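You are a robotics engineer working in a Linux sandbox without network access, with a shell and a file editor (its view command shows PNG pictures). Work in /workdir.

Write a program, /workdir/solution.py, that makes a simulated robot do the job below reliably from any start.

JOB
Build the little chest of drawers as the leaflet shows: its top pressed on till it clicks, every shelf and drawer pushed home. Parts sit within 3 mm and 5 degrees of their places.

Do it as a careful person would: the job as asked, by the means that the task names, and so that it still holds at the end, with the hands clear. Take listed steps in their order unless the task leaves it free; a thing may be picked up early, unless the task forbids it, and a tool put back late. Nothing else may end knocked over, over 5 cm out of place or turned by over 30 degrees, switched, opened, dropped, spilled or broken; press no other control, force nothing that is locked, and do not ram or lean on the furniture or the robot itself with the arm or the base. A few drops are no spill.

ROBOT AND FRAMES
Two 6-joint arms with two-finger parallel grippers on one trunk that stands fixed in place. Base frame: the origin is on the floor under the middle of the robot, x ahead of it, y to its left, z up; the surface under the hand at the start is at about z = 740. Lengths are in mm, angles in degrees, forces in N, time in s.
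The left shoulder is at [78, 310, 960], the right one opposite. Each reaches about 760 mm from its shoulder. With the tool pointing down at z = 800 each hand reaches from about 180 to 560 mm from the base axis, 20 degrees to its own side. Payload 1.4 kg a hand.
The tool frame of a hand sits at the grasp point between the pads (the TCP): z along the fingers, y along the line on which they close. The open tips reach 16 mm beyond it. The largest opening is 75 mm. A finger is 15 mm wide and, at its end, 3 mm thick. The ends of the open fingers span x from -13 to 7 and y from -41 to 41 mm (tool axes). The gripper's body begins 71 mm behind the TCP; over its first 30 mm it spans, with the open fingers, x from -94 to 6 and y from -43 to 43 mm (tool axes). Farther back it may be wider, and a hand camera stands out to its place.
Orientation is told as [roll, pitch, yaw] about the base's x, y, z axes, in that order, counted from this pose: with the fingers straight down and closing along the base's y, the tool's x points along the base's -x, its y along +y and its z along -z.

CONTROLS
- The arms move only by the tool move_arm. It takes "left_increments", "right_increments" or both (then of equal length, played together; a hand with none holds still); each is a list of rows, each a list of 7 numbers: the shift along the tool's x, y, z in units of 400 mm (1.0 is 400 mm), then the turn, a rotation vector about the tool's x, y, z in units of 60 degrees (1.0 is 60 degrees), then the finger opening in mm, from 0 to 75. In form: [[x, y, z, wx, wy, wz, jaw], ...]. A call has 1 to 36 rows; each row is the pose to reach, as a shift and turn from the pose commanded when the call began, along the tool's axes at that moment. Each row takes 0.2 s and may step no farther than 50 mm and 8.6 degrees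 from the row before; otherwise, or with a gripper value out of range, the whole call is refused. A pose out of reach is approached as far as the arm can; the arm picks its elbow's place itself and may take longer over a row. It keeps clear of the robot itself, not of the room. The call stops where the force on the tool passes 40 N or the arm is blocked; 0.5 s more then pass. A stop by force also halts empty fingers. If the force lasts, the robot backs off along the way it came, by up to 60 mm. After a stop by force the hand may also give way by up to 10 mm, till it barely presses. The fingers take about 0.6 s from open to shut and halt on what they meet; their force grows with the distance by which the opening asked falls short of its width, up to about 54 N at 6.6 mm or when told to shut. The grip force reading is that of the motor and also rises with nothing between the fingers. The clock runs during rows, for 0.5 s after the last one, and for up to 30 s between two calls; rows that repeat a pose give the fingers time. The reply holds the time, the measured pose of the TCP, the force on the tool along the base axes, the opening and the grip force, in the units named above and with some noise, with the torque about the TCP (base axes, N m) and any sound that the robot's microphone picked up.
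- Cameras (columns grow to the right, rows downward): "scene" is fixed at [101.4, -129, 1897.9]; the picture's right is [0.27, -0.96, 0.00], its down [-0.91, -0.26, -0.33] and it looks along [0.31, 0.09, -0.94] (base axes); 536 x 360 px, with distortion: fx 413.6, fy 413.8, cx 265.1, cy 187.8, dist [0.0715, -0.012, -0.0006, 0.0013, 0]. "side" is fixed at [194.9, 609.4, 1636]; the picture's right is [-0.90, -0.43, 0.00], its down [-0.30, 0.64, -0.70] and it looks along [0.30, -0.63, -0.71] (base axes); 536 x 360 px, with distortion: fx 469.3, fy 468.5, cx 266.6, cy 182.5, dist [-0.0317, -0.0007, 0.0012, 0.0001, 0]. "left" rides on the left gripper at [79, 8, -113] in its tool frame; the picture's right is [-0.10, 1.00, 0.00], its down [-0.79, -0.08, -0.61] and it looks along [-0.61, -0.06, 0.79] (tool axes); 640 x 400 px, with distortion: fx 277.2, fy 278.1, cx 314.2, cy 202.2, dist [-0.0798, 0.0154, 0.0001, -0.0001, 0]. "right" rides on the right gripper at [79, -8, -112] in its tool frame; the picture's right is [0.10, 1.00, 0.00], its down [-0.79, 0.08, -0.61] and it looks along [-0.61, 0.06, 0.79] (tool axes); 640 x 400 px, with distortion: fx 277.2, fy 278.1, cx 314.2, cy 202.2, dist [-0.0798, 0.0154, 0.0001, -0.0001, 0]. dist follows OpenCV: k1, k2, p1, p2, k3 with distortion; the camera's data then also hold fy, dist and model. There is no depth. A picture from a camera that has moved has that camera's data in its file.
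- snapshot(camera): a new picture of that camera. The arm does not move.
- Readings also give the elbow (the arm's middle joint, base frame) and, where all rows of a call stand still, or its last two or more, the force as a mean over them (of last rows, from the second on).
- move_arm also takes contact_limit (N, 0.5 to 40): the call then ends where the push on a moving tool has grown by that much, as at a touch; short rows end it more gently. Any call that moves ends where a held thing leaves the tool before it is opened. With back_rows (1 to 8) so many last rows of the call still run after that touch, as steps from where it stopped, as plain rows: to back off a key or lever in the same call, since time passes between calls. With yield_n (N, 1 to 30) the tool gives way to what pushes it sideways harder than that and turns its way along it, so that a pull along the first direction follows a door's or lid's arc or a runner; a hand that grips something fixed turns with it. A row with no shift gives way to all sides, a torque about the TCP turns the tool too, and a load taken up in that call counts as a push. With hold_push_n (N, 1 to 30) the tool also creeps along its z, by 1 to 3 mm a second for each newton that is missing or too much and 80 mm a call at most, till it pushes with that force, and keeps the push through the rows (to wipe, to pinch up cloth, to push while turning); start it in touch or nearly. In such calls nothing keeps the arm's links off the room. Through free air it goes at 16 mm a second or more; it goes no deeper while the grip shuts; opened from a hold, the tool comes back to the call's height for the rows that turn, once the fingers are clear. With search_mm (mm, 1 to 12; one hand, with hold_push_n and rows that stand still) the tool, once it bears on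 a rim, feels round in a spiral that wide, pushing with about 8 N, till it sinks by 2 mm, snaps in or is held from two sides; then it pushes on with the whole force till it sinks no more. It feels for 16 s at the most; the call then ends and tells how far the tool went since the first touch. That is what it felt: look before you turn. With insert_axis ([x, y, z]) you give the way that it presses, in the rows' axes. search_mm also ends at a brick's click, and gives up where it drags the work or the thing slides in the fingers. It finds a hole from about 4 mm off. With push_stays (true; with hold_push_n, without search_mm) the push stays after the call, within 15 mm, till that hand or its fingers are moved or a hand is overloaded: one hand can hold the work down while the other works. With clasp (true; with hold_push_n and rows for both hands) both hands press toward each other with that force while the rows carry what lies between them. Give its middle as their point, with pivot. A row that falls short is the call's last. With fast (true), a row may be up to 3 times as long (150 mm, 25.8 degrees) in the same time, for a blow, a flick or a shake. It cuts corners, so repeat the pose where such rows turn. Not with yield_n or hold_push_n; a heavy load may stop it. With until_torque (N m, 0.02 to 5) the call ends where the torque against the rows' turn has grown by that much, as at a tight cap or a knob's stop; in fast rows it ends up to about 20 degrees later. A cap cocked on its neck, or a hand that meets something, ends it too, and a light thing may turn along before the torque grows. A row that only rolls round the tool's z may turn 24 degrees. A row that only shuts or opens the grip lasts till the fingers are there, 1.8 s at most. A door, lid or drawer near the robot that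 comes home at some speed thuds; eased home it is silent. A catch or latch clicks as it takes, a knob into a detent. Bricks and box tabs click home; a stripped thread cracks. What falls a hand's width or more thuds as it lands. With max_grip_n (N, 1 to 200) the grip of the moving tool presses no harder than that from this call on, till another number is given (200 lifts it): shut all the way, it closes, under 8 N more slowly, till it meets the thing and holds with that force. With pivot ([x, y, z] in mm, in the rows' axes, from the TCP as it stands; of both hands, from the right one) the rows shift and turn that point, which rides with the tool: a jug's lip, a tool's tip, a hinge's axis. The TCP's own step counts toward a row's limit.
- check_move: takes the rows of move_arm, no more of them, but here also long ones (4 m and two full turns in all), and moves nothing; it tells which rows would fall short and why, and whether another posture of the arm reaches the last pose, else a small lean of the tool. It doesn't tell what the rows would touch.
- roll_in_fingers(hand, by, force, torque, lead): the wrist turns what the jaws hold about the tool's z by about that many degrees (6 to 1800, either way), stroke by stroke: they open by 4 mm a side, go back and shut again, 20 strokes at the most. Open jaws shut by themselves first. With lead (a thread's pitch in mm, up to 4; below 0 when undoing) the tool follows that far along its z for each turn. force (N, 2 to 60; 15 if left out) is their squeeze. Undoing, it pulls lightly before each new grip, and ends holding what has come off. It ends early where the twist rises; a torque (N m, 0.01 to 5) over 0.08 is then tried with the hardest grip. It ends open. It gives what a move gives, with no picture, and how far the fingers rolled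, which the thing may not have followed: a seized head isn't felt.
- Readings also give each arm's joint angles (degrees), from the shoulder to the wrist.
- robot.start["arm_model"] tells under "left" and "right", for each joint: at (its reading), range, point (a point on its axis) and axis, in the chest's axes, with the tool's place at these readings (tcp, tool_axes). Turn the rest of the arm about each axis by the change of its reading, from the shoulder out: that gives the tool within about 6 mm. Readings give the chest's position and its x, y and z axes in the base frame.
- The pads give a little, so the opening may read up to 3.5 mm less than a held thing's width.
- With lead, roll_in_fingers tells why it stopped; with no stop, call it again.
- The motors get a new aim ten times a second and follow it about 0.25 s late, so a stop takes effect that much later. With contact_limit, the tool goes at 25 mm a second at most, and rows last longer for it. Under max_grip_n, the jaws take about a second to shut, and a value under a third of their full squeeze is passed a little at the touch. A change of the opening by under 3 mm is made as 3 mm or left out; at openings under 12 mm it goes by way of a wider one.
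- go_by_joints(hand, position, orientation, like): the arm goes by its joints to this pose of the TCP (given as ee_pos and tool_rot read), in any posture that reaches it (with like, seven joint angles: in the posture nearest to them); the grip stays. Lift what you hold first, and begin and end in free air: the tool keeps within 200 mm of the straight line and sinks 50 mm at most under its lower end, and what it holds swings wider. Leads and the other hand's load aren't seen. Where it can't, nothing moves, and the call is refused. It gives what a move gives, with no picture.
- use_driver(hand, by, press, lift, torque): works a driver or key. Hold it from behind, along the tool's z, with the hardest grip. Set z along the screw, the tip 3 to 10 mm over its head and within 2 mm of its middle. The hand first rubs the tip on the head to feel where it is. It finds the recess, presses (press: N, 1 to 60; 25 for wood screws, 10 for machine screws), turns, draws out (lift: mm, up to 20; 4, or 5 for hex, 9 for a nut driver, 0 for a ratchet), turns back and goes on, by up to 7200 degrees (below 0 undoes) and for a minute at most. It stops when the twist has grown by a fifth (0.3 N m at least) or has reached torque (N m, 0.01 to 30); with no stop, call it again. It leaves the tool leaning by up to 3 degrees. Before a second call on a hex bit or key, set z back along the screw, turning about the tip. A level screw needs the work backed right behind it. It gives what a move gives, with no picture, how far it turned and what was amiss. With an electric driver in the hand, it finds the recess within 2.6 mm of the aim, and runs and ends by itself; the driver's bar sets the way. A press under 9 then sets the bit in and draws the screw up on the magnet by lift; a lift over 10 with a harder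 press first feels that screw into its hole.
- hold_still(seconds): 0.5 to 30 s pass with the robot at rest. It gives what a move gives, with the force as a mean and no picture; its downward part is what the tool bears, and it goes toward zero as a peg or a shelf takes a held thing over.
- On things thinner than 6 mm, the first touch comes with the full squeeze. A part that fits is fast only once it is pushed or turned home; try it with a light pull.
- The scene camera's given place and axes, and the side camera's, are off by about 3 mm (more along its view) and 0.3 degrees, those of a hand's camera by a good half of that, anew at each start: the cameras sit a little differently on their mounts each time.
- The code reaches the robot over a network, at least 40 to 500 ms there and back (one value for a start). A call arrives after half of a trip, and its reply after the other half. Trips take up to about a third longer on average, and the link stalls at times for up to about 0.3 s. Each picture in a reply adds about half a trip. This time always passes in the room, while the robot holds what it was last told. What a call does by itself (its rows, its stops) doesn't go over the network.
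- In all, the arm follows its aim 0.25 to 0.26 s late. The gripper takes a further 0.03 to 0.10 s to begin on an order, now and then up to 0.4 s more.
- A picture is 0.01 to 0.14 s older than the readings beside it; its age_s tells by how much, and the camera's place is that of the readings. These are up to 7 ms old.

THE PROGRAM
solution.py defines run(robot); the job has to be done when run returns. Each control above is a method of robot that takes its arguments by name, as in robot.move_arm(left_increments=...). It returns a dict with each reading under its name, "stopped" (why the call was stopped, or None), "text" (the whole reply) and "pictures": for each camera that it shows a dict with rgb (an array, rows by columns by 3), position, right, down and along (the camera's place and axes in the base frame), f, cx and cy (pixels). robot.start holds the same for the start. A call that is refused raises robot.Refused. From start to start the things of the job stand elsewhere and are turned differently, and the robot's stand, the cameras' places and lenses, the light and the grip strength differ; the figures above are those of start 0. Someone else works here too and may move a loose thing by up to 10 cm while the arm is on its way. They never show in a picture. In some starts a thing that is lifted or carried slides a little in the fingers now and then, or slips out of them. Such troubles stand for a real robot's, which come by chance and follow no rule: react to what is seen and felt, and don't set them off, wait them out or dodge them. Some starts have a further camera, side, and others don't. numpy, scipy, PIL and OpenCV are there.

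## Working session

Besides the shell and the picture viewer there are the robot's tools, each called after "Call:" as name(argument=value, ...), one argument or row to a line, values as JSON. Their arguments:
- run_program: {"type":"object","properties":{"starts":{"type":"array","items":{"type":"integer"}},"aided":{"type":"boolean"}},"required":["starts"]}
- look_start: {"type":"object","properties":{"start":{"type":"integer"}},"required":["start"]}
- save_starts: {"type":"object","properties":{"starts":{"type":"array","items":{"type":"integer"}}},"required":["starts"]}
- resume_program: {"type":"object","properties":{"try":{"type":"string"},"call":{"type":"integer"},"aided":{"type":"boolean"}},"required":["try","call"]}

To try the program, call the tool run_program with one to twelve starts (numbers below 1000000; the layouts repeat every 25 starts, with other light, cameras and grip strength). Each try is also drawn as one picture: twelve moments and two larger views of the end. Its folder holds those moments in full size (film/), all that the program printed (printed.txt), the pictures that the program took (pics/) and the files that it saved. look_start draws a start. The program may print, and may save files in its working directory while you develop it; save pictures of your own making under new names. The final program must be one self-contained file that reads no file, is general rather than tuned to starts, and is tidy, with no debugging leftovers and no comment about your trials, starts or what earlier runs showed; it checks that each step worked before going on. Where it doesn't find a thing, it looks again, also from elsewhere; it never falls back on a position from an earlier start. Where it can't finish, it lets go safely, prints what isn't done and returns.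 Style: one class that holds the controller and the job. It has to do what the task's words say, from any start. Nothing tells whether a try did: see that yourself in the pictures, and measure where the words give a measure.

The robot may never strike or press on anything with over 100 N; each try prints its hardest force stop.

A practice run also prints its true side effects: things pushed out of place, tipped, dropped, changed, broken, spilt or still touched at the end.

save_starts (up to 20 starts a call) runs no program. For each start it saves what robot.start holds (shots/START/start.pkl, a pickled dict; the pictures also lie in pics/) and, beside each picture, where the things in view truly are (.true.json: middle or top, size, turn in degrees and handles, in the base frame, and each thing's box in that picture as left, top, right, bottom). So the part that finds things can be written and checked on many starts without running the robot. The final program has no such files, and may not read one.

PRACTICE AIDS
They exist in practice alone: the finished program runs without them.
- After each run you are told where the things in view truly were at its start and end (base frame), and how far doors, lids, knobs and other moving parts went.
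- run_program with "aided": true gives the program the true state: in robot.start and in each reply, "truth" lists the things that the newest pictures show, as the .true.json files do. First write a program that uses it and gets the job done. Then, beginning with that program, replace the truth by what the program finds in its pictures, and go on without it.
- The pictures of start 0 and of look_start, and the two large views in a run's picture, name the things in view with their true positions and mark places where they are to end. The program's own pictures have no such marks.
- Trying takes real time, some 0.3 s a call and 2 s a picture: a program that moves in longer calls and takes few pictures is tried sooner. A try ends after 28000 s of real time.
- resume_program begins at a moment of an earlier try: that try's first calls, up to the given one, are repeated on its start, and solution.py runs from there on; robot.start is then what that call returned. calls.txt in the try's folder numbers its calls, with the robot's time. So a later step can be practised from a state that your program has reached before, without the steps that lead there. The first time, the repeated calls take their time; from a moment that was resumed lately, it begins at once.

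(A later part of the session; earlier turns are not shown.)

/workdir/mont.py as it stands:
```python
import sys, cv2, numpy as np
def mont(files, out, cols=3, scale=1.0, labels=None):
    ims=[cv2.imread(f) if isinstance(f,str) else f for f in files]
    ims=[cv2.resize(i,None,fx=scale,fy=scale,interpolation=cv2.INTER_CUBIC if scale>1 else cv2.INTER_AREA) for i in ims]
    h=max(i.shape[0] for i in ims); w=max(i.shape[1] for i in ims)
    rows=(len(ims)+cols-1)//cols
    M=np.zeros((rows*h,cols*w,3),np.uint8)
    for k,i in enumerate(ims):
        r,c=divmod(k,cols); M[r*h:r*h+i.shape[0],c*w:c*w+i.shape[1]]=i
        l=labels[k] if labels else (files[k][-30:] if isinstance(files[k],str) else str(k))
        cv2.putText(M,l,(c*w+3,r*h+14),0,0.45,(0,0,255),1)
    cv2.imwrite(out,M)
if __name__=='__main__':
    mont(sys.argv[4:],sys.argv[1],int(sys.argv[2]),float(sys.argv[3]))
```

```bash
cd /workdir && cat s/d_seeing.py
```

```text
    # ------------------------------------------------------------ the filter

    def add_state(self, spread):
        first = len(self.covariance)
        self.covariance = np.pad(self.covariance, (0, len(spread)))
        self.covariance[first:, first:] = np.diag(np.square(spread))
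        return slice(first, first + len(spread))

    def add_thing(self, kind, colour="wood"):
        thing = SimpleNamespace(kind=kind, colour=colour, shape=SHAPES[kind], parent=None, local=np.eye(4),
                                block=self.add_state(np.zeros(6)), known=False, fitted=False, support=0, knob=0)
        self.things.append(thing)
        return thing

    def place(self, node):
        """The pose of a thing, a tool or the fixed camera in the base frame."""
        if node is None:
            return np.eye(4)
        return self.tool(node) if hasattr(node, "hand") else self.place(node.parent) @ node.local

    def sensitivity(self, node):
        """How the filter's states move a thing or tool, as a twist in the base frame."""
        result = np.zeros((6, len(self.covariance)))
        if hasattr(node, "hand"):
            _, points, axes = forward(node, node.joints + joint_errors(node, node.joints))
            turns = adjoint(base_error(node)) @ np.c_[np.cross(points, axes), axes].T
            result[:, node.block] = np.c_[adjoint(pose(place=node.lines[0, :3, 0]))[:, :5], turns,
                                          turns * gravity_torques(node, node.joints), turns * node.backlash, turns,
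                                          np.zeros((6, 6))]
        elif node is not None:
            result[:, node.block] = adjoint(self.place(node))
            result += self.sensitivity(node.parent)
        return result

    def camera(self, name):
        """The true pose of a camera and its sensitivity."""
        if name == "scene":
            return self.place(self.scene), self.sensitivity(self.scene)
        arm = self.arms[HANDS.index(name)]
        frame, effect = self.tool(arm) @ arm.mount @ twisted(arm.errors[MOUNT]), self.sensitivity(arm)
        effect[:, arm.block][:, MOUNT] = adjoint(frame)
        return frame, effect

    def shift(self, change):
        for arm in self.arms:
            arm.errors = arm.errors + change[arm.block]
        for node in (self.scene, *self.things):
            node.local = node.local @ twisted(change[node.block])

    def belief(self):
        return ([arm.errors.copy() for arm in self.arms], [node.local for node in (self.scene, *self.things)],
                self.covariance.copy())

    def restore(self, belief):
        for arm, errors in zip(self.arms, belief[0]):
            arm.errors = errors.copy()
        for node, local in zip((self.scene, *self.things), belief[1]):
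            node.local = local
        self.covariance = belief[2].copy()

    def loosen(self, thing, shift, turn):
        """Allows that a thing has moved by about so many mm and degrees, about its own axes."""
        self.covariance[thing.block, thing.block] += np.diag(np.r_[np.ones(3) * shift, np.ones(3) * turn * DEG] ** 2)

    def put(self, thing, parent, local, shift, turn):
        thing.parent, thing.local, thing.known = parent, local, True
        self.covariance[thing.block] = self.covariance[:, thing.block] = 0
        self.loosen(thing, shift, turn)

    def doubt(self, frame, effect):
        """The spread in mm of points around a frame."""
        local = adjoint(inv(frame)) @ effect * np.array([1, 1, 1, 60, 60, 60])[:, None]
        return np.sqrt(np.trace(local @ self.covariance @ local.T))

    # ------------------------------------------------------------ seeing

    def solids(self):
        """Shape, pose and margin of all that can hide something."""
        found = [(thing.shape, self.place(thing), -.03) for thing in self.things if thing.known]
        for arm in self.arms:
            tool = self.tool(arm)
            found += [(HAND_BODY, tool, 2), *[(FINGER, tool @ frame, 1.5) for frame in finger_frames(arm.gap)]]
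        return found

    def unhidden(self, eye, points, solids):
        rays, clear = points.reshape(-1, 3) - eye, np.ones(points[..., 0].size, bool)
        ends = 1 - .3 / np.linalg.norm(rays, axis=1)
        for shape, frame, margin in solids:
            clear[clear] = first_hit(shape, apply(inv(frame), eye), rays[clear] @ frame[:3, :3], margin) > ends[clear]
        return clear.reshape(points.shape[:-1])

    def stretches(self, view, group):
        """Short visible stretches of the things' edges, and how the states move them across the picture."""
        camera, camera_effect = self.camera(view.name)
        edges = np.vstack([apply(inv(camera) @ self.place(thing), thing.shape.edges) for thing in group])
        owners = np.repeat(np.arange(len(group)), [len(thing.shape.edges) for thing in group])
        length = np.minimum(np.linalg.norm(np.diff(pixels(view, edges), axis=1)[:, 0], axis=1) / 9, 50)
        counts = np.where(length > .4, np.maximum(length.round(), 1), 0).astype(int)
        edge = np.repeat(np.arange(len(edges)), counts)
        rank = np.arange(len(edge)) - np.repeat(np.cumsum(counts) - counts, counts)
        share = (rank[:, None] + (.12, .88)) / counts[edge, None]
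        depth = np.maximum(edges[edge, :, 2], 40)
        share = (share * depth[:, :1] / (share * depth[:, :1] + (1 - share) * depth[:, 1:]))[..., None]
        ends = edges[edge, :1] * (1 - share) + edges[edge, 1:] * share
        seen = in_picture(view, ends).all(1)
        seen[seen] = self.unhidden(camera[:3, 3], apply(camera, ends[seen]), self.solids()).all(1)
        edge, ends = edge[seen], ends[seen]
        uv, middle = pixels(view, ends), ends.mean(1)
        normal = unit(uv[:, 1] - uv[:, 0]) @ [[0, 1], [-1, 0]]
        nudged = pixels(view, middle[:, None] + .05 * camera[:3, :3]) - pixels(view, middle)[:, None]
        slope = (nudged * normal[:, None]).sum(2) / .05
        rows = np.c_[slope, np.cross(apply(camera, middle), slope)]
        effect = np.zeros((len(edge), len(self.covariance)))
        for number, thing in enumerate(group):
            mine = owners[edge] == number
            effect[mine] = rows[mine] @ (self.sensitivity(thing) - camera_effect)
        variance = (.35 ** 2 + .2 ** 2 * (slope ** 2).sum(1)) * np.maximum(np.bincount(edge)[edge] / 3, 1)
        return SimpleNamespace(uv=uv, owner=owners[edge], effect=effect, variance=variance)

    def update(self, view, group):
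        """Fits a group of things to a picture. Gives the share of edges that fit, or None if too few show."""
        factor = root(self.covariance)
        total, spread = np.zeros(len(factor)), 1.3
        seen = self.stretches(view, group)
        while len(seen.uv) >= 10:
            effect = seen.effect @ factor
            wander = spread * np.percentile(np.linalg.norm(effect, axis=1), 80)
            if wander < 1.2:
                break
            _, sizes, ways = np.linalg.svd(effect, full_matrices=False)
            ways = ways[:int(np.clip((spread * sizes > .5 * np.sqrt(len(effect))).sum(), 1, 7))]
            contrast = edge_profiles(view, seen.uv, int(min(3 * wander + 3, 50)))
            step = best_shift(contrast, effect @ ways.T, spread, np.clip(wander / 5, .5, 3), self.random) @ ways
            self.shift(factor @ step)
            total, spread = total + step, spread * .3
            seen = self.stretches(view, group)
        for reach in (3, 2):
            if reach == 2:
                seen = self.stretches(view, group)
            if len(seen.uv) < 10:
                return None
            effect, step = seen.effect @ factor, np.zeros(len(factor))
            offsets, trust = nearest_peaks(edge_profiles(view, seen.uv, reach), reach)
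            for scale in (.5, .35, .3, .3):
                weights = trust / (1 + ((offsets - effect @ step) / (scale * reach)) ** 2) ** 2 / seen.variance
                information = np.eye(len(factor)) + effect.T @ (effect * weights[:, None])
                step = np.linalg.solve(information, effect.T @ (weights * offsets) - total)
            self.shift(factor @ step)
            total = total + step
        self.covariance = factor @ np.linalg.solve(information, factor.T)
        fits = trust * np.exp(-(offsets - effect @ step) ** 2)
        for number, thing in enumerate(group):
            mine = seen.owner == number
            thing.shown, thing.support = mine.sum(), fits[mine].sum() / max(mine.sum(), 1)
        self.surprise = np.linalg.norm(total)
        return fits.mean()

    def fit(self, view, group, enough=.35, tries=2):
        """Keeps the best of a few updates if enough edges bear it out."""
        before, results = self.belief(), []
        for _ in range(tries):
            support = self.update(view, group)
            if support is not None:
                results.append((support, self.belief(), [(thing.shown, thing.support) for thing in group]))
            self.restore(before)
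            if support is None or support > enough + .2:
                break
        support, after, marks = max(results, key=lambda result: result[0], default=(0, before, [(0, 0)] * len(group)))
        for thing, mark in zip(group, marks):
            thing.shown, thing.support = mark
        if support > enough:
            self.restore(after)
        return support > enough

    def snapshot(self, name):
        view = make_view(name, self.robot.snapshot(camera=name)["pictures"][name])
        if name in HANDS:
            arm = self.arms[HANDS.index(name)]
            self.sense(arm, view.given @ inv(arm.mount))
        return view

    def look(self, arm):
        """Takes a picture and fits first the things that are known best, then the others one by one."""
        view = self.snapshot(arm.hand)
        known = [thing for thing in self.things if thing.known]
        for thing in self.things:
            thing.shown = thing.support = 0
            if thing.known and thing is not self.board:
                self.loosen(thing, .04, .03)
        camera, effect = self.camera(arm.hand)
        limit = max(1.5, self.doubt(camera, effect))
        doubts = [self.doubt(self.place(thing), self.sensitivity(thing) - self.sensitivity(thing.parent))
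                  for thing in known]
        firm = [thing for thing, doubt in zip(known, doubts) if doubt < limit and self.steady(thing, known, doubts, limit)]
        view.trusted = self.fit(view, firm, tries=2 + 2 * (limit > 8)) or limit < 4
        if view.trusted:
            for thing in known:
                if not any(thing is other for other in firm):
                    self.fit(view, [thing])
            self.check_things(view)
        return view

    @staticmethod
    def steady(thing, known, doubts, limit):
        return all(doubt < limit for other, doubt in zip(known, doubts) if other is thing.parent)

    def colour_share(self, view, thing, points, colour, solids=None):
        """The mean colour match at the visible ones of these points of a thing, and their share."""
        camera = self.camera(view.name)[0]
        points = apply(self.place(thing), points)
        local = apply(inv(camera), points)
        seen = in_picture(view, local) & self.unhidden(camera[:3, 3], points, solids or self.solids())
        if not seen.any():
            return 0, 0
        return colour_match(sample(view.rgb, pixels(view, local[None, seen])), colour).mean(), seen.mean()

    def check_things(self, view):
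        """Marks loose things as lost that aren't where they were, and notes which end of a drawer has the knob."""
        for thing in self.things:
            if thing.known and thing.parent is None and thing.shown > 25 and thing.kind in FACE_HEIGHT:
                if thing.support < .25 and thing is not self.board:
                    thing.known = False
                elif thing.kind == "drawer" and thing.support > .4:
                    self.find_knob(view, thing)

    def find_knob(self, view, drawer):
        solids = [solid for solid in self.solids() if solid[0] is not drawer.shape or
                  apart(solid[1], self.place(drawer))[0] > 1] + [(DRAWER_BOX, self.place(drawer), 1)]
        spots = box(-71, -67, -3, 3, 16, 22)
        for sign in (1, -1):
            match, share = self.colour_share(view, drawer, spots * (sign, 1, 1), "knob", solids)
            drawer.knob += sign * match * share * (.5 if view.name == "scene" else 1)
        if drawer.knob < 0:
            drawer.knob = -drawer.knob
            self.put(drawer, None, drawer.local @ at(yaw=180), (1, 1, .5), 1)

    def candidates(self, view, kind, colour, centre, span, level, yaws, step=2.):
        """Likely poses of a part that stands on this level, found in a plan view of its upper face."""
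        camera = self.camera(view.name)[0]
        xs, ys = (np.arange(c - s, c + s, step) for c, s in zip(centre, span))
        grid = np.stack(np.meshgrid(xs, ys, [level + FACE_HEIGHT[kind]], indexing="ij"), -1)[:, :, 0]
        local = apply(inv(camera), grid)
        solids = [] if kind == "board" else self.solids()
        clear = self.unhidden(camera[:3, 3], grid[::3, ::3] - (0, 0, 1), solids).repeat(3, 0).repeat(3, 1)
        valid = in_picture(view, local) & clear[:len(xs), :len(ys)]
        uv = pixels(view, local)
        plan = cv2.GaussianBlur(sample(view.channels, uv), None, .8)
        dx, dy = np.gradient(plan, axis=(0, 1)) / (cv2.blur(plan[..., 0], (9, 9))[..., None] + .15)
        tensor = np.dstack([(dx * dx - dy * dy).sum(2), 2 * (dx * dy).sum(2)])
        tensor = cv2.GaussianBlur(tensor / (np.linalg.norm(tensor, axis=2, keepdims=True) + .06 ** 2), None, .8)
        maps = (np.dstack([tensor, colour_match(sample(view.rgb, uv), colour)]) * valid[..., None]).astype(np.float32)
        scores = []
        for yaw in yaws:
            template, (high, wide) = face_template(kind, yaw, step)
            padded = np.pad(maps, ((high, high), (wide, wide), (0, 0)))
            scores.append(cv2.matchTemplate(padded, template, cv2.TM_CCORR))
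        scores, found = np.array(scores), []
        for _ in range(5):
            k, i, j = np.unravel_index(scores.argmax(), scores.shape)
            found.append((scores[k, i, j], at(xs[i], ys[j], level, yaws[k])))
            scores[:, max(i - 5, 0):i + 6, max(j - 5, 0):j + 6] = -1
        return found

    def search(self, view, thing, level=None):
        """Looks for a lost thing anywhere around the board."""
        if level is None:
            level = BOARD_TOP + RAIL_HEIGHT * (thing.kind == "shelf")
        before, results = self.belief(), []
        for score, frame in self.candidates(view, thing.kind, thing.colour, self.board.local[:2, 3], (260, 540), level,
                                            np.arange(-90, 90, 4)):
            if score > .5 and not self.overlaps(thing, frame):
                self.put(thing, None, frame, (2.5, 2.5, .3), (.2, .2, 2.5))
                if self.fit(view, [thing], .4) and thing.shown > 15 and self.handle_agrees(view, thing):
                    results.append((score + thing.support, self.belief()))
                thing.known = False
                self.restore(before)
        if results:
            self.restore(max(results, key=lambda result: result[0])[1])
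            thing.known, thing.knob = True, 0
            self.loosen(thing, (1, 1, 1), (1, 1, 1))
            if thing.kind == "drawer":
                self.find_knob(view, thing)
        return thing.known

    def handle_agrees(self, view, thing):
        """The top and the plinth look alike but for the top's dark handle."""
        if thing.kind not in HANDLE_SPOTS:
            return True
        pale, share = self.colour_share(view, thing, HANDLE_SPOTS[thing.kind], "wood")
        return share > .4 and (pale > .3 if thing is self.plinth else pale < -.3)

    def overlaps(self, thing, frame):
        points = apply(frame, self.random.uniform(thing.shape.low, thing.shape.high, (60, 3)))
        for other in self.things:
            if other.known and other is not thing and other is not self.board:
                local = apply(inv(self.place(other)), points)
                if ((local > other.shape.low) & (local < other.shape.high)).all(1).mean() > .15:
                    return True
        return False

    def search_all(self, view):
        missed = set()
        for thing in self.things:
            if not thing.known and thing.kind in FACE_HEIGHT and (thing.kind, thing.colour) not in missed:
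                if not self.search(view, thing):
                    missed.add((thing.kind, thing.colour))

    def find_board(self):
        """Finds the parts board and what lies on it in the fixed camera's picture."""
        view = self.snapshot("scene")
        self.covariance[self.scene.block, self.scene.block] *= 1e-4
        before, results = self.belief(), []
        kit = [self.board, *self.uprights, self.back]
        for _, frame in self.candidates(view, "board", "brown", (450, -150), (400, 750), BOARD_TOP,
                                        np.arange(-15, 16, 1.5), 4.):
            self.restore(before)
            self.put(self.board, None, frame, (6, 6, 0), (0, 0, 1))
            for thing in kit[1:]:
                self.put(thing, self.board, RACK_SLOTS[thing.kind], 0, 0)
            self.fit(view, kit, 0)
            results.append((self.board.support, self.belief()))
        support, belief = max(results, key=lambda result: result[0])
        self.restore(belief)
        if support < .3:
            raise RuntimeError("the parts board was not found")
        self.put(self.board, None, self.board.local, 0, 0)
        self.loosen(self.scene, 1, .1)
        for thing in self.uprights:
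            self.loosen(thing, .3, .3)
        self.loosen(self.back, 1.5, 1.5)
        self.search_all(view)
```

```bash
cd /workdir && cat s/e_paths.py dev.py off.py; cat x.py 2>/dev/null | head -60
```

```text
    # ------------------------------------------------------------ free paths

    def other(self, arm):
        return self.right if arm is self.left else self.left

    def moving_points(self, arm, jaw=None):
        """Points of the hand and of what it holds, in the tool's frame."""
        points = hand_points(arm.gap if jaw is None else jaw)
        if arm.load:
            points = np.vstack([points, apply(arm.load.local, SKINS[arm.load.kind])])
        return points

    def clearance(self, points, tools, ignore=()):
        """For each tool pose, how near its points come to the board and the parts that no hand holds (up to 40)."""
        world = np.einsum("nij,pj->npi", tools[:, :3, :3], points) + tools[:, None, :3, 3]
        nearest = np.minimum(world[..., 2] - (BOARD_TOP - 9), 40)
        for thing in self.things:
            if thing.known and not any(thing is skipped for skipped in (*ignore, self.left.load, self.right.load)):
                local = apply(inv(self.place(thing)), world)
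                close = ((local > thing.shape.low - 40) & (local < thing.shape.high + 40)).all(-1)
                nearest[close] = np.minimum(nearest[close], outside(thing.shape, local[close]))
        return nearest.min(1)

    def arm_balls(self, arm, joints):
        """Centres of balls of about 45 mm radius that cover an arm from its elbow on."""
        tools, points, _ = forward(arm, joints)
        hand = np.array([[-44, 0, -160], [-65, 0, -100], [-15, 0, -100], [55, 0, -112], [-20, 0, -35], [-55, 0, -60.]])
        hand = np.einsum("...ij,pj->...pi", tools[..., :3, :3], hand) + tools[..., None, :3, 3]
        links = [points[..., 2, :] * (1 - s) + points[..., 3, :] * s for s in (0, .25, .5, .75, 1)] + [points[..., 4, :]]
        return np.concatenate([np.stack(links, -2), hand], -2)

    def arm_gap(self, arm, joints, other_joints=None):
        """For each row of joint angles, the gap to the other arm."""
        other = self.other(arm)
        theirs = self.arm_balls(other, other.joints if other_joints is None else other_joints).reshape(-1, 3)
        return np.linalg.norm(self.arm_balls(arm, joints)[:, :, None] - theirs, axis=-1).min((1, 2)) - 90

    def raised(self, arm, tool, height):
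        """The pose lifted to a height, and drawn toward the shoulder as far as it must be to stay in reach."""
        inward = unit(arm.lines[0, :2, 0] - tool[:2, 3])
        options = [pose(tool[:3, :3], (*tool[:2, 3] + way * inward, max(height, tool[2, 3]))) @ at(pitch=-lean)
                   for lean in (0, 15) for way in range(0, 200, 20)]
        margins = self.reach_margin(arm, options)
        return options[np.argmax(np.minimum(margins, 2))]

    def travel(self, arm, goal, jaw=None, margin=14):
        """Goes by the joints to a pose, over whatever is in the way."""
        start, other = self.tool(arm), self.other(arm)
        if self.reach_margin(arm, [goal])[0] < -5:
            raise RuntimeError(f"a pose is out of the {arm.hand} arm's reach")
        if not other.load and self.arm_gap(arm, self.solve(arm, [between(start, goal, .5), goal])[0]).min() < 10:
            self.park(other)
        points, best = self.moving_points(arm, max(arm.gap, jaw or 0)), None
        for height in (0, 850, 900, 950, 1000, 1050, 1100):
            corners = self.solve(arm, [self.raised(arm, start, height), self.raised(arm, goal, height), goal])[0]
            path = []
            for a, b in zip([arm.joints, *corners], corners):
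                count = int(np.abs(b - a).max() / (4.5 * DEG) + .9)
                shares = np.arange(1, count + 1) / max(count, 1)
                path += [a + (b - a) * (s - np.sin(2 * np.pi * s) / (8 * np.pi)) for s in shares]
            path = np.array([arm.joints, *path, corners[-1]])
            fine = np.vstack([path[:1], (path[1:] + path[:-1]) / 2, path])
            tools = base_error(arm) @ forward(arm, fine + joint_errors(arm, corners[-1]))[0]
            free = np.minimum(self.clearance(points, tools), self.arm_gap(arm, fine) + margin)
            spare = free.min() - min(margin, free[0] - 3, free[-1] - 3)
            if best is None or spare > best[0]:
                best = spare, path
            if spare >= 0:
                break
        if jaw is not None:
            arm.jaw = float(jaw)
        if not self.follow(arm, best[1][1:]):
            raise RuntimeError(f"the {arm.hand} arm met something on its way")
        if not arm.in_step and self.clearance(points, self.tool(arm)[None])[0] > 35:
            self.get_in_step(arm)

    def park(self, arm):
        goal = tool_at(170, arm.side * 460, 1010, arm.side * 20, 5)
        if apart(self.tool(arm), goal)[0] > 40:
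            self.travel(arm, goal)

    def survey(self):
        """Finds the parts, then shows them to each hand's camera from several sides to learn the arms' errors."""
        for arm in self.arms:
            self.get_in_step(arm)
            self.park(arm)
        self.find_board()
        for arm in self.arms:
            trusted = 0
            for spot in TOURS[arm.hand]:
                goal = self.board.local @ tool_at(*spot)
                if self.reach_margin(arm, [goal])[0] > 3:
                    self.travel(arm, goal, margin=30)
                    view = self.look(arm)
                    trusted += view.trusted
                    if view.trusted and trusted > 2:
                        self.search_all(view)
            self.park(arm)
            if trusted < 3:
                raise RuntimeError(f"the {arm.hand} hand's camera does not make out the parts")



import pickle, time, traceback, copy


class Spy:
    def __init__(s, robot):
        s.r = robot; s.start = robot.start; s.Refused = robot.Refused; s.calls = 0; s.last = robot.start; s.truth = robot.start.get('truth'); s.wait = 0
    def __getattr__(s, name):
        def call(**k):
            t = time.time(); s.calls += 1
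            r = getattr(s.r, name)(**k); s.wait += time.time() - t
            if name == 'snapshot':
                s.truth = r.get('truth'); s.meta = {a: b for a, b in r['pictures'][k['camera']].items() if a != 'rgb'}
            else: s.last = r
            return r
        return call


def nm(b, t):
    return t.kind[:5].strip() + (t.colour[0] + str(b.drawers.index(t) % 2) if t.kind == 'drawer' else str([x is t for x in b.shelves].index(True)) if t.kind == 'shelf' else '') if t.kind != 'drawer' else t.colour[0] + str([x is t for x in b.drawers].index(True) % 2)


class Dev(ChestBuilder):
    def __init__(s, robot):
        s.out = open('log.txt', 'w'); s.states = open('states.pkl', 'wb'); s.t0 = time.time()
        super().__init__(Spy(robot))
    def say(s, *a):
        print('[%d]' % s.robot.calls, *[np.round(x, 1).tolist() if isinstance(x, np.ndarray) else '%.2f' % x if isinstance(x, float) else x for x in a], file=s.out, flush=True)
    def state(s): return {k: v for k, v in s.__dict__.items() if k not in ('robot', 'out', 'states')}
    def pack(s):
        d = s.state()
        for t in s.things: t.shape = None
        raw = pickle.dumps(d)
        for t in s.things: t.shape = SHAPES[t.kind]
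        return raw
    def unpack(s, raw):
        s.__dict__.update(pickle.loads(raw))
        for t in s.things: t.shape = SHAPES[t.kind]
    def snapshot(s, name):
        view = super().snapshot(name); s.before = None; raw = s.pack(); s.before = raw
        return view
    def dump(s, view):
        before, s.before = s.before, None
        pickle.dump(dict(call=s.robot.calls, cam=view.name, meta=s.robot.meta, before=before, after=s.pack(), truth=s.robot.truth), s.states); s.states.flush()
    def look(s, arm, *a, **k):
        c0 = s.camera(arm.hand)[0]; t = time.process_time()
        view = super().look(arm, *a, **k); s.dump(view)
        s.say('look', arm.hand[0], '' if view.trusted else 'UNTRUSTED', 'cam moved %.1f %.2f' % apart(c0, s.camera(arm.hand)[0]), ' '.join('%s:%d/%.0f' % (nm(s, x), x.shown, 100 * x.support) for x in s.things if x.shown), 'lost:' + ','.join(nm(s, x) for x in s.things if not x.known), '%.1fs' % (time.process_time() - t))
        return view
    def find_board(s):
        try: super().find_board()
        finally:
            s.dump(SimpleNamespace(name='scene')); s.say('board', s.board.local[:2, 3], heading(s.board.local), 'lost:' + ','.join(nm(s, x) for x in s.things if not x.known))
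    def search(s, view, thing, *a, **k):
        r = super().search(view, thing, *a, **k); s.say('search', nm(s, thing), r, s.place(thing)[:3, 3], heading(s.place(thing))); return r
    def send(s, arm, commands):
        ok = super().send(arm, commands)
        if not ok: s.say('STOPPED', arm.hand, s.robot.last['stopped'])
        if 'sound' in s.robot.last.get('text', '') or 'hear' in s.robot.last.get('text', ''): s.say('SOUND', [l for l in s.robot.last['text'].split('\n') if 'sound' in l or 'hear' in l])
        return ok
    def settle(s, arm, goal, *a, **k):
        n = s.robot.calls; r = super().settle(arm, goal, *a, **k); T = s.tool(arm)
        s.say('settle', arm.hand[0], s.robot.calls - n, 'err', T[:3, 3] - goal[:3, 3], rotvec(T[:3, :3] @ goal[:3, :3].T) / DEG); return r
    def checkpoint(s, name):
        s.before = None; open('ck_%s_%d.pkl' % (name, s.robot.calls), 'wb').write(s.pack()); s.say('CHECKPOINT', name, 'real %.0f wait %.0f cpu %.0f' % (time.time() - s.t0, s.robot.wait, time.process_time()))
    def report(s):
        for arm in s.arms: e = arm.errors; s.say(arm.hand, 'base', e[:3], e[3:5] / DEG, 'off', e[OFFSET] / DEG, 'lash', e[LASH] / DEG * 10, 'mount', e[MOUNT][:3], 'lag', arm.lag / DEG)
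        for t in s.things: s.say(nm(s, t), t.known, s.place(t)[:3, 3], heading(s.place(t)), 'knob', float(t.knob))


def run(robot):
    b = Dev(robot)
    try: script(b)
    except Exception:
        b.say(traceback.format_exc()); print(traceback.format_exc()[-600:])
    b.checkpoint('end'); b.report()
import os; os.environ['OMP_NUM_THREADS']=os.environ['OPENBLAS_NUM_THREADS']='1'
import sys,pickle,time,json,glob; sys.path.insert(0,'/workdir')
from core import *
from mont import mont
cv2.setNumThreads(1)
np.set_printoptions(precision=2,suppress=True,linewidth=170)
class Fake:
    Refused=KeyError
    def __init__(s,start): s.start=start; s.pic=None
    def snapshot(s,camera): return {'pictures':{camera:s.pic or s.start['pictures'][camera]}}
def overlay(b,view,scale=1.5,crop=None,lines=True):
    im=cv2.resize((view.rgb[:,:,::-1]*255).astype(np.uint8),None,fx=scale,fy=scale,interpolation=cv2.INTER_CUBIC)
    if lines:
      m=b.stretches(view,[t for t in b.things if t.known])
      for o,uv in zip(m.owner,m.uv):
        p,q=(((uv+.5)*scale-.5)*16).round().astype(int); cv2.line(im,tuple(p),tuple(q),[(0,255,0),(255,0,255),(255,255,0)][o%3],1,cv2.LINE_AA,4)
    if view.name!='scene': im=im[::-1,::-1].copy()
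    return im if crop is None else im[int(crop[1]*scale):int(crop[3]*scale),int(crop[0]*scale):int(crop[2]*scale)].copy()
def script(b):
    b.survey(); b.checkpoint('survey')
    for i in range(6):
        g=b.board.local@tool_at(-100+b.random.uniform(-30,30),250+b.random.uniform(-30,30),130,-40,35)
        b.travel(b.left,at(z=30)@g); b.settle(b.left,g,1.0,tries=6); b.look(b.left)
```

View /workdir/start0/pics/000_scene.png

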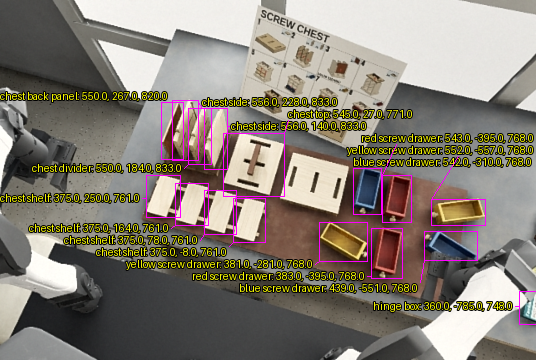

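View /workdir/start0/pics/000_side.png

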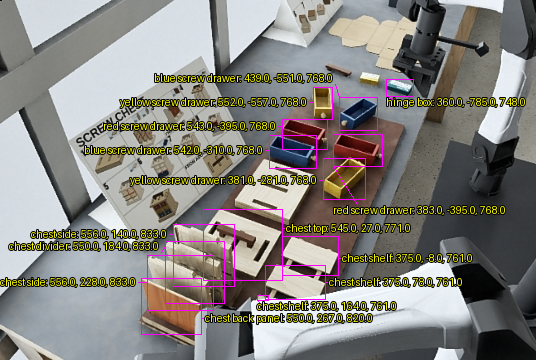

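```bash
cd /workdir && cat t_site.py mont.py tools_truth.py; ls runs; ls runs/009_*/ runs/009_*/pics | head -60; cat runs/009_*/log.txt | head -80; python -c "
import json;d=json.load(open('shots/0/pics/'+[f for f in __import__('os').listdir('shots/0/pics') if 'scene' in f and 'true' in f][0]));print(json.dumps(d)[:3500])"
```

```text
from off import *
b=ChestBuilder(Fake(pickle.load(open('shots/0/start.pkl','rb'))))
print(tool_at(0,0,0,0,0)@at(pitch=-15), tool_at(0,0,0,0,15))
def keys(C):
    L=[C@tool_at(-46,y,24+70+dz,0,50) for y in(-66,66) for dz in(0,40)]
    L2=[C@tool_at(-72,y,24+z,0,60) for y in(-33,33) for z in(43,90)]+[C@tool_at(x,y,24+z,0,35) for y in(-33,33) for z in(28,120) for x in(-105,-190)]
    R=[C@tool_at(61,-35,24+131+10+122,90,55)]; R2=[C@tool_at(0,-10,24+131+25+37,90,45)]
    return [b.reach_margin(a,P).min() for a,P in((b.left,L),(b.left,L2),(b.right,R),(b.right,R2))]
for bx,by in((465,-200),(465,-50),(415,-50)):
  for v in (150,100,50,0):
    print(bx,by,v,[ (th,np.round(keys(at(bx+88,by+v,749,th))).astype(int).tolist()) for th in(-20,-30,-45,-55)])
import sys, cv2, numpy as np
def mont(files, out, cols=3, scale=1.0, labels=None):
    ims=[cv2.imread(f) if isinstance(f,str) else f for f in files]
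    ims=[cv2.resize(i,None,fx=scale,fy=scale,interpolation=cv2.INTER_CUBIC if scale>1 else cv2.INTER_AREA) for i in ims]
    h=max(i.shape[0] for i in ims); w=max(i.shape[1] for i in ims)
    rows=(len(ims)+cols-1)//cols
    M=np.zeros((rows*h,cols*w,3),np.uint8)
    for k,i in enumerate(ims):
        r,c=divmod(k,cols); M[r*h:r*h+i.shape[0],c*w:c*w+i.shape[1]]=i
        l=labels[k] if labels else (files[k][-30:] if isinstance(files[k],str) else str(k))
        cv2.putText(M,l,(c*w+3,r*h+14),0,0.45,(0,0,255),1)
    cv2.imwrite(out,M)
if __name__=='__main__':
    mont(sys.argv[4:],sys.argv[1],int(sys.argv[2]),float(sys.argv[3]))
import json,glob,pickle
def truth(s):
    T={}
    for f in glob.glob(f'shots/{s}/pics/*.true.json'):
        for t in json.load(open(f))['things']:
            T[(t['name'],tuple(t['centre']))]=t
    return list(T.values())
if __name__=='__main__':
  for s in range(25):
    d=pickle.load(open(f'shots/{s}/start.pkl','rb'))
    print('---',s,list(d['pictures']),d['left_ee_pos'],d['right_ee_pos'],d['chest position'], d['pictures']['scene']['position'], d['pictures']['scene']['rgb'].shape, d['pictures']['scene']['f'])
    T=sorted(truth(s),key=lambda t:t['name'])
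    print('; '.join(f"{t['name'].replace('chest ','').replace(' screw drawer','')} {[int(c) for c in t['centre']]} {int(t['yaw'])}" for t in T if 'chest' in t['name'] or 'drawer' in t['name']))
003_start3
004_start0
005_start0
006_start25
006_start50
007_start100
007_start125
007_start150
007_start75
008_start0
008_start3
009_start1
009_start15
009_start18
009_start6
runs/009_start1/:
calls.txt
ck_end_3.pkl
film
film.png
log.txt
pics
printed.txt
solution.py
states.pkl

runs/009_start1/pics:
000_left.json
000_left.png
000_right.json
000_right.png
000_scene.json
000_scene.png
000_side.json
000_side.png

runs/009_start15/:
calls.txt
ck_end_1.pkl
film
film.png
log.txt
pics
printed.txt
solution.py
states.pkl

runs/009_start15/pics:
000_left.json
000_left.png
000_right.json
000_right.png
000_scene.json
000_scene.png
000_side.json
000_side.png

runs/009_start18/:
calls.txt
ck_end_3.pkl
film
film.png
log.txt
pics
printed.txt
solution.py
states.pkl

runs/009_start18/pics:
000_left.json
000_left.png
000_right.json
000_right.png
000_scene.json
000_scene.png
[3] Traceback (most recent call last):
  File "solution.py", line 1085, in run
    try: script(b)
         ~~~~~~^^^
  File "solution.py", line 1090, in script
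    b.survey(); b.checkpoint('survey')
    ~~~~~~~~^^
  File "solution.py", line 994, in survey
    self.move(arm, at(z=40) @ self.tool(arm))
    ~~~~~~~~~^^^^^^^^^^^^^^^^^^^^^^^^^^^^^^^^
  File "solution.py", line 560, in move
    raise RuntimeError(f"a pose is out of the {arm.hand} arm's reach")
RuntimeError: a pose is out of the right arm's reach

[3] CHECKPOINT end real 1 wait 1 cpu 1
[3] left base [0.0, 0.0, 0.0] [0.0, 0.0] off [0.0, 0.0, 0.0, 0.0, 0.0, 0.0] lash [0.0, 0.0, 0.0, 0.0, 0.0, 0.0] mount [0.0, 0.0, 0.0] lag [[-0.3, -0.6, -0.7, -0.4, -0.4, -0.4], [0.3, 0.7, 0.5, 0.7, 0.4, 0.4]]
[3] right base [0.0, 0.0, 0.0] [0.0, 0.0] off [0.0, 0.0, 0.0, 0.0, 0.0, 0.0] lash [0.0, 0.0, 0.0, 0.0, 0.0, 0.0] mount [0.0, 0.0, 0.0] lag [[-0.3, -0.6, -0.6, -0.5, -0.4, -0.4], [0.3, 0.6, 0.6, 0.5, 0.4, 0.4]]
[3] board False [0.0, 0.0, 0.0] 0.00 knob 0.00
[3] plint False [0.0, 0.0, 0.0] 0.00 knob 0.00
[3] top False [0.0, 0.0, 0.0] 0.00 knob 0.00
[3] right False [0.0, 0.0, 0.0] 0.00 knob 0.00
[3] divid False [0.0, 0.0, 0.0] 0.00 knob 0.00
[3] left False [0.0, 0.0, 0.0] 0.00 knob 0.00
[3] back False [0.0, 0.0, 0.0] 0.00 knob 0.00
[3] shelf0 False [0.0, 0.0, 0.0] 0.00 knob 0.00
[3] shelf1 False [0.0, 0.0, 0.0] 0.00 knob 0.00
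[3] shelf2 False [0.0, 0.0, 0.0] 0.00 knob 0.00
[3] shelf3 False [0.0, 0.0, 0.0] 0.00 knob 0.00
[3] b0 False [0.0, 0.0, 0.0] 0.00 knob 0.00
[3] b1 False [0.0, 0.0, 0.0] 0.00 knob 0.00
[3] y0 False [0.0, 0.0, 0.0] 0.00 knob 0.00
[3] y1 False [0.0, 0.0, 0.0] 0.00 knob 0.00
[3] r0 False [0.0, 0.0, 0.0] 0.00 knob 0.00
[3] r1 False [0.0, 0.0, 0.0] 0.00 knob 0.00
[1] Traceback (most recent call last):
  File "solution.py", line 1085, in run
    try: script(b)
         ~~~~~~^^^
  File "solution.py", line 1090, in script
    b.survey(); b.checkpoint('survey')
    ~~~~~~~~^^
  File "solution.py", line 994, in survey
    self.move(arm, at(z=40) @ self.tool(arm))
    ~~~~~~~~~^^^^^^^^^^^^^^^^^^^^^^^^^^^^^^^^
  File "solution.py", line 560, in move
    raise RuntimeError(f"a pose is out of the {arm.hand} arm's reach")
RuntimeError: a pose is out of the left arm's reach

[1] CHECKPOINT end real 0 wait 0 cpu 1
[1] left base [0.0, 0.0, 0.0] [0.0, 0.0] off [0.0, 0.0, 0.0, 0.0, 0.0, 0.0] lash [0.0, 0.0, 0.0, 0.0, 0.0, 0.0] mount [0.0, 0.0, 0.0] lag [[-0.3, -0.6, -0.6, -0.5, -0.4, -0.4], [0.3, 0.6, 0.6, 0.5, 0.4, 0.4]]
[1] right base [0.0, 0.0, 0.0] [0.0, 0.0] off [0.0, 0.0, 0.0, 0.0, 0.0, 0.0] lash [0.0, 0.0, 0.0, 0.0, 0.0, 0.0] mount [0.0, 0.0, 0.0] lag [[-0.3, -0.6, -0.6, -0.5, -0.4, -0.4], [0.3, 0.6, 0.6, 0.5, 0.4, 0.4]]
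[1] board False [0.0, 0.0, 0.0] 0.00 knob 0.00
[1] plint False [0.0, 0.0, 0.0] 0.00 knob 0.00
[1] top False [0.0, 0.0, 0.0] 0.00 knob 0.00
[1] right False [0.0, 0.0, 0.0] 0.00 knob 0.00
[1] divid False [0.0, 0.0, 0.0] 0.00 knob 0.00
[1] left False [0.0, 0.0, 0.0] 0.00 knob 0.00
[1] back False [0.0, 0.0, 0.0] 0.00 knob 0.00
[1] shelf0 False [0.0, 0.0, 0.0] 0.00 knob 0.00
[1] shelf1 False [0.0, 0.0, 0.0] 0.00 knob 0.00
[1] shelf2 False [0.0, 0.0, 0.0] 0.00 knob 0.00
[1] shelf3 False [0.0, 0.0, 0.0] 0.00 knob 0.00
[1] b0 False [0.0, 0.0, 0.0] 0.00 knob 0.00
[1] b1 False [0.0, 0.0, 0.0] 0.00 knob 0.00
[1] y0 False [0.0, 0.0, 0.0] 0.00 knob 0.00
[1] y1 False [0.0, 0.0, 0.0] 0.00 knob 0.00
[1] r0 False [0.0, 0.0, 0.0] 0.00 knob 0.00
[1] r1 False [0.0, 0.0, 0.0] 0.00 knob 0.00
[3] Traceback (most recent call last):
  File "solution.py", line 1085, in run
    try: script(b)
         ~~~~~~^^^
  File "solution.py", line 1090, in script
    b.survey(); b.checkpoint('survey')
    ~~~~~~~~^^
  File "solution.py", line 994, in survey
    self.move(arm, at(z=40) @ self.tool(arm))
    ~~~~~~~~~^^^^^^^^^^^^^^^^^^^^^^^^^^^^^^^^
  File "solution.py", line 560, in move
    raise RuntimeError(f"a pose is out of the {arm.hand} arm's reach")
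{"time_s": 0.0, "things": [{"name": "chest side", "centre": [556.0, 228.0, 833.0], "size": [12.0, 128.0, 163.0], "yaw": -90.0, "tilt": 0, "foot_top_z": [751.0, 914.0], "box": [172, 100, 198, 160]}, {"name": "chest divider", "centre": [550.0, 184.0, 833.0], "size": [12.0, 116.0, 163.0], "yaw": -90.0, "tilt": 0, "foot_top_z": [751.0, 914.0], "box": [188, 108, 211, 164]}, {"name": "chest side", "centre": [556.0, 140.0, 833.0], "size": [12.0, 128.0, 163.0], "yaw": -90.0, "tilt": 0, "foot_top_z": [751.0, 914.0], "box": [204, 108, 227, 169]}, {"name": "chest back panel", "centre": [550.0, 267.0, 820.0], "size": [127.0, 6.0, 130.0], "yaw": 0.0, "tilt": 2, "foot_top_z": [755.0, 885.0], "box": [161, 102, 183, 159]}, {"name": "chest shelf", "centre": [375.0, 250.0, 761.0], "size": [60.0, 116.0, 6.0], "yaw": -90.0, "tilt": 0, "foot_top_z": [758.0, 764.0], "box": [146, 175, 180, 217]}, {"name": "chest shelf", "centre": [375.0, 164.0, 761.0], "size": [60.0, 116.0, 6.0], "yaw": -90.0, "tilt": 0, "foot_top_z": [758.0, 764.0], "box": [175, 183, 208, 225]}, {"name": "chest shelf", "centre": [375.0, 78.0, 761.0], "size": [60.0, 116.0, 6.0], "yaw": -90.0, "tilt": 0, "foot_top_z": [758.0, 764.0], "box": [204, 190, 236, 234]}, {"name": "chest shelf", "centre": [375.0, -8.0, 761.0], "size": [60.0, 116.0, 6.0], "yaw": -90.0, "tilt": 0, "foot_top_z": [758.0, 764.0], "box": [233, 198, 265, 242]}, {"name": "blue screw drawer", "centre": [439.0, -551.0, 768.0], "size": [52.0, 130.0, 38.0], "yaw": 160.0, "tilt": 0, "foot_top_z": [749.0, 787.0], "box": [424, 231, 477, 260]}, {"name": "blue screw drawer", "centre": [542.0, -310.0, 768.0], "size": [52.0, 130.0, 38.0], "yaw": -90.0, "tilt": 0, "foot_top_z": [749.0, 787.0], "box": [353, 168, 381, 214]}, {"name": "yellow screw drawer", "centre": [381.0,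 -281.0, 768.0], "size": [52.0, 130.0, 38.0], "yaw": -16.0, "tilt": 0, "foot_top_z": [749.0, 787.0], "box": [319, 222, 367, 261]}, {"name": "yellow screw drawer", "centre": [552.0, -557.0, 768.0], "size": [52.0, 130.0, 38.0], "yaw": -156.0, "tilt": 0, "foot_top_z": [749.0, 787.0], "box": [431, 199, 485, 225]}, {"name": "red screw drawer", "centre": [543.0, -395.0, 768.0], "size": [52.0, 130.0, 38.0], "yaw": -90.0, "tilt": 0, "foot_top_z": [749.0, 787.0], "box": [382, 175, 411, 222]}, {"name": "red screw drawer", "centre": [383.0, -395.0, 768.0], "size": [52.0, 130.0, 38.0], "yaw": -90.0, "tilt": 0, "foot_top_z": [749.0, 787.0], "box": [371, 228, 402, 278]}, {"name": "chest top", "centre": [545.0, 27.0, 771.0], "size": [168.0, 140.0, 44.0], "yaw": 0.0, "tilt": 0, "foot_top_z": [749.0, 793.0], "box": [223, 133, 284, 196]}, {"name": "hinge box", "centre": [360.0, -785.0, 748.0], "size": [75.0, 45.0, 16.0], "yaw": -6.0, "tilt": 0, "foot_top_z": [740.0, 756.0], "box": [519, 291, 547, 324]}]}
```

```bash
cd /workdir && ls tmp | head -80; ls runs/00[3-8]*/pics | grep png | head -100
```

```text
G.json
a.png
an5.py
b.png
c.png
col.py
fits.pkl
g.py
000_left.png
000_right.png
000_scene.png
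000_side.png
000_left.png
000_right.png
000_scene.png
000_side.png
004_right.png
006_right.png
008_right.png
011_right.png
015_left.png
017_left.png
020_left.png
023_left.png
025_left.png
000_left.png
000_right.png
000_scene.png
000_side.png
060_right.png
065_scene.png
078_scene.png
081_right.png
000_left.png
000_right.png
000_scene.png
000_side.png
005_left.png
007_left.png
010_left.png
012_left.png
015_left.png
017_right.png
019_right.png
022_right.png
024_right.png
029_right.png
038_scene.png
040_left.png
042_left.png
045_left.png
047_left.png
050_left.png
052_right.png
054_right.png
057_right.png
059_right.png
064_right.png
000_left.png
000_right.png
000_scene.png
000_side.png
005_left.png
007_left.png
009_left.png
012_left.png
014_left.png
016_right.png
019_right.png
021_right.png
023_right.png
028_right.png
037_scene.png
039_left.png
041_left.png
044_left.png
046_left.png
049_left.png
051_right.png
053_right.png
055_right.png
058_right.png
063_right.png
000_left.png
000_right.png
000_scene.png
000_side.png
007_left.png
010_left.png
014_left.png
017_left.png
020_left.png
025_left.png
030_left.png
035_left.png
039_left.png
044_left.png
049_left.png
053_left.png
058_left.png
063_left.png
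066_left.png
070_left.png
073_left.png
076_left.png
081_left.png
086_left.png
091_left.png
```

```bash
cd /workdir && python mont.py tmp/a.png 3 0.8 runs/004_start0/pics/0{04,06,08,11}_right.png runs/004_start0/pics/0{15,17,20,23,25}_left.png
```

```text
(no output)
```

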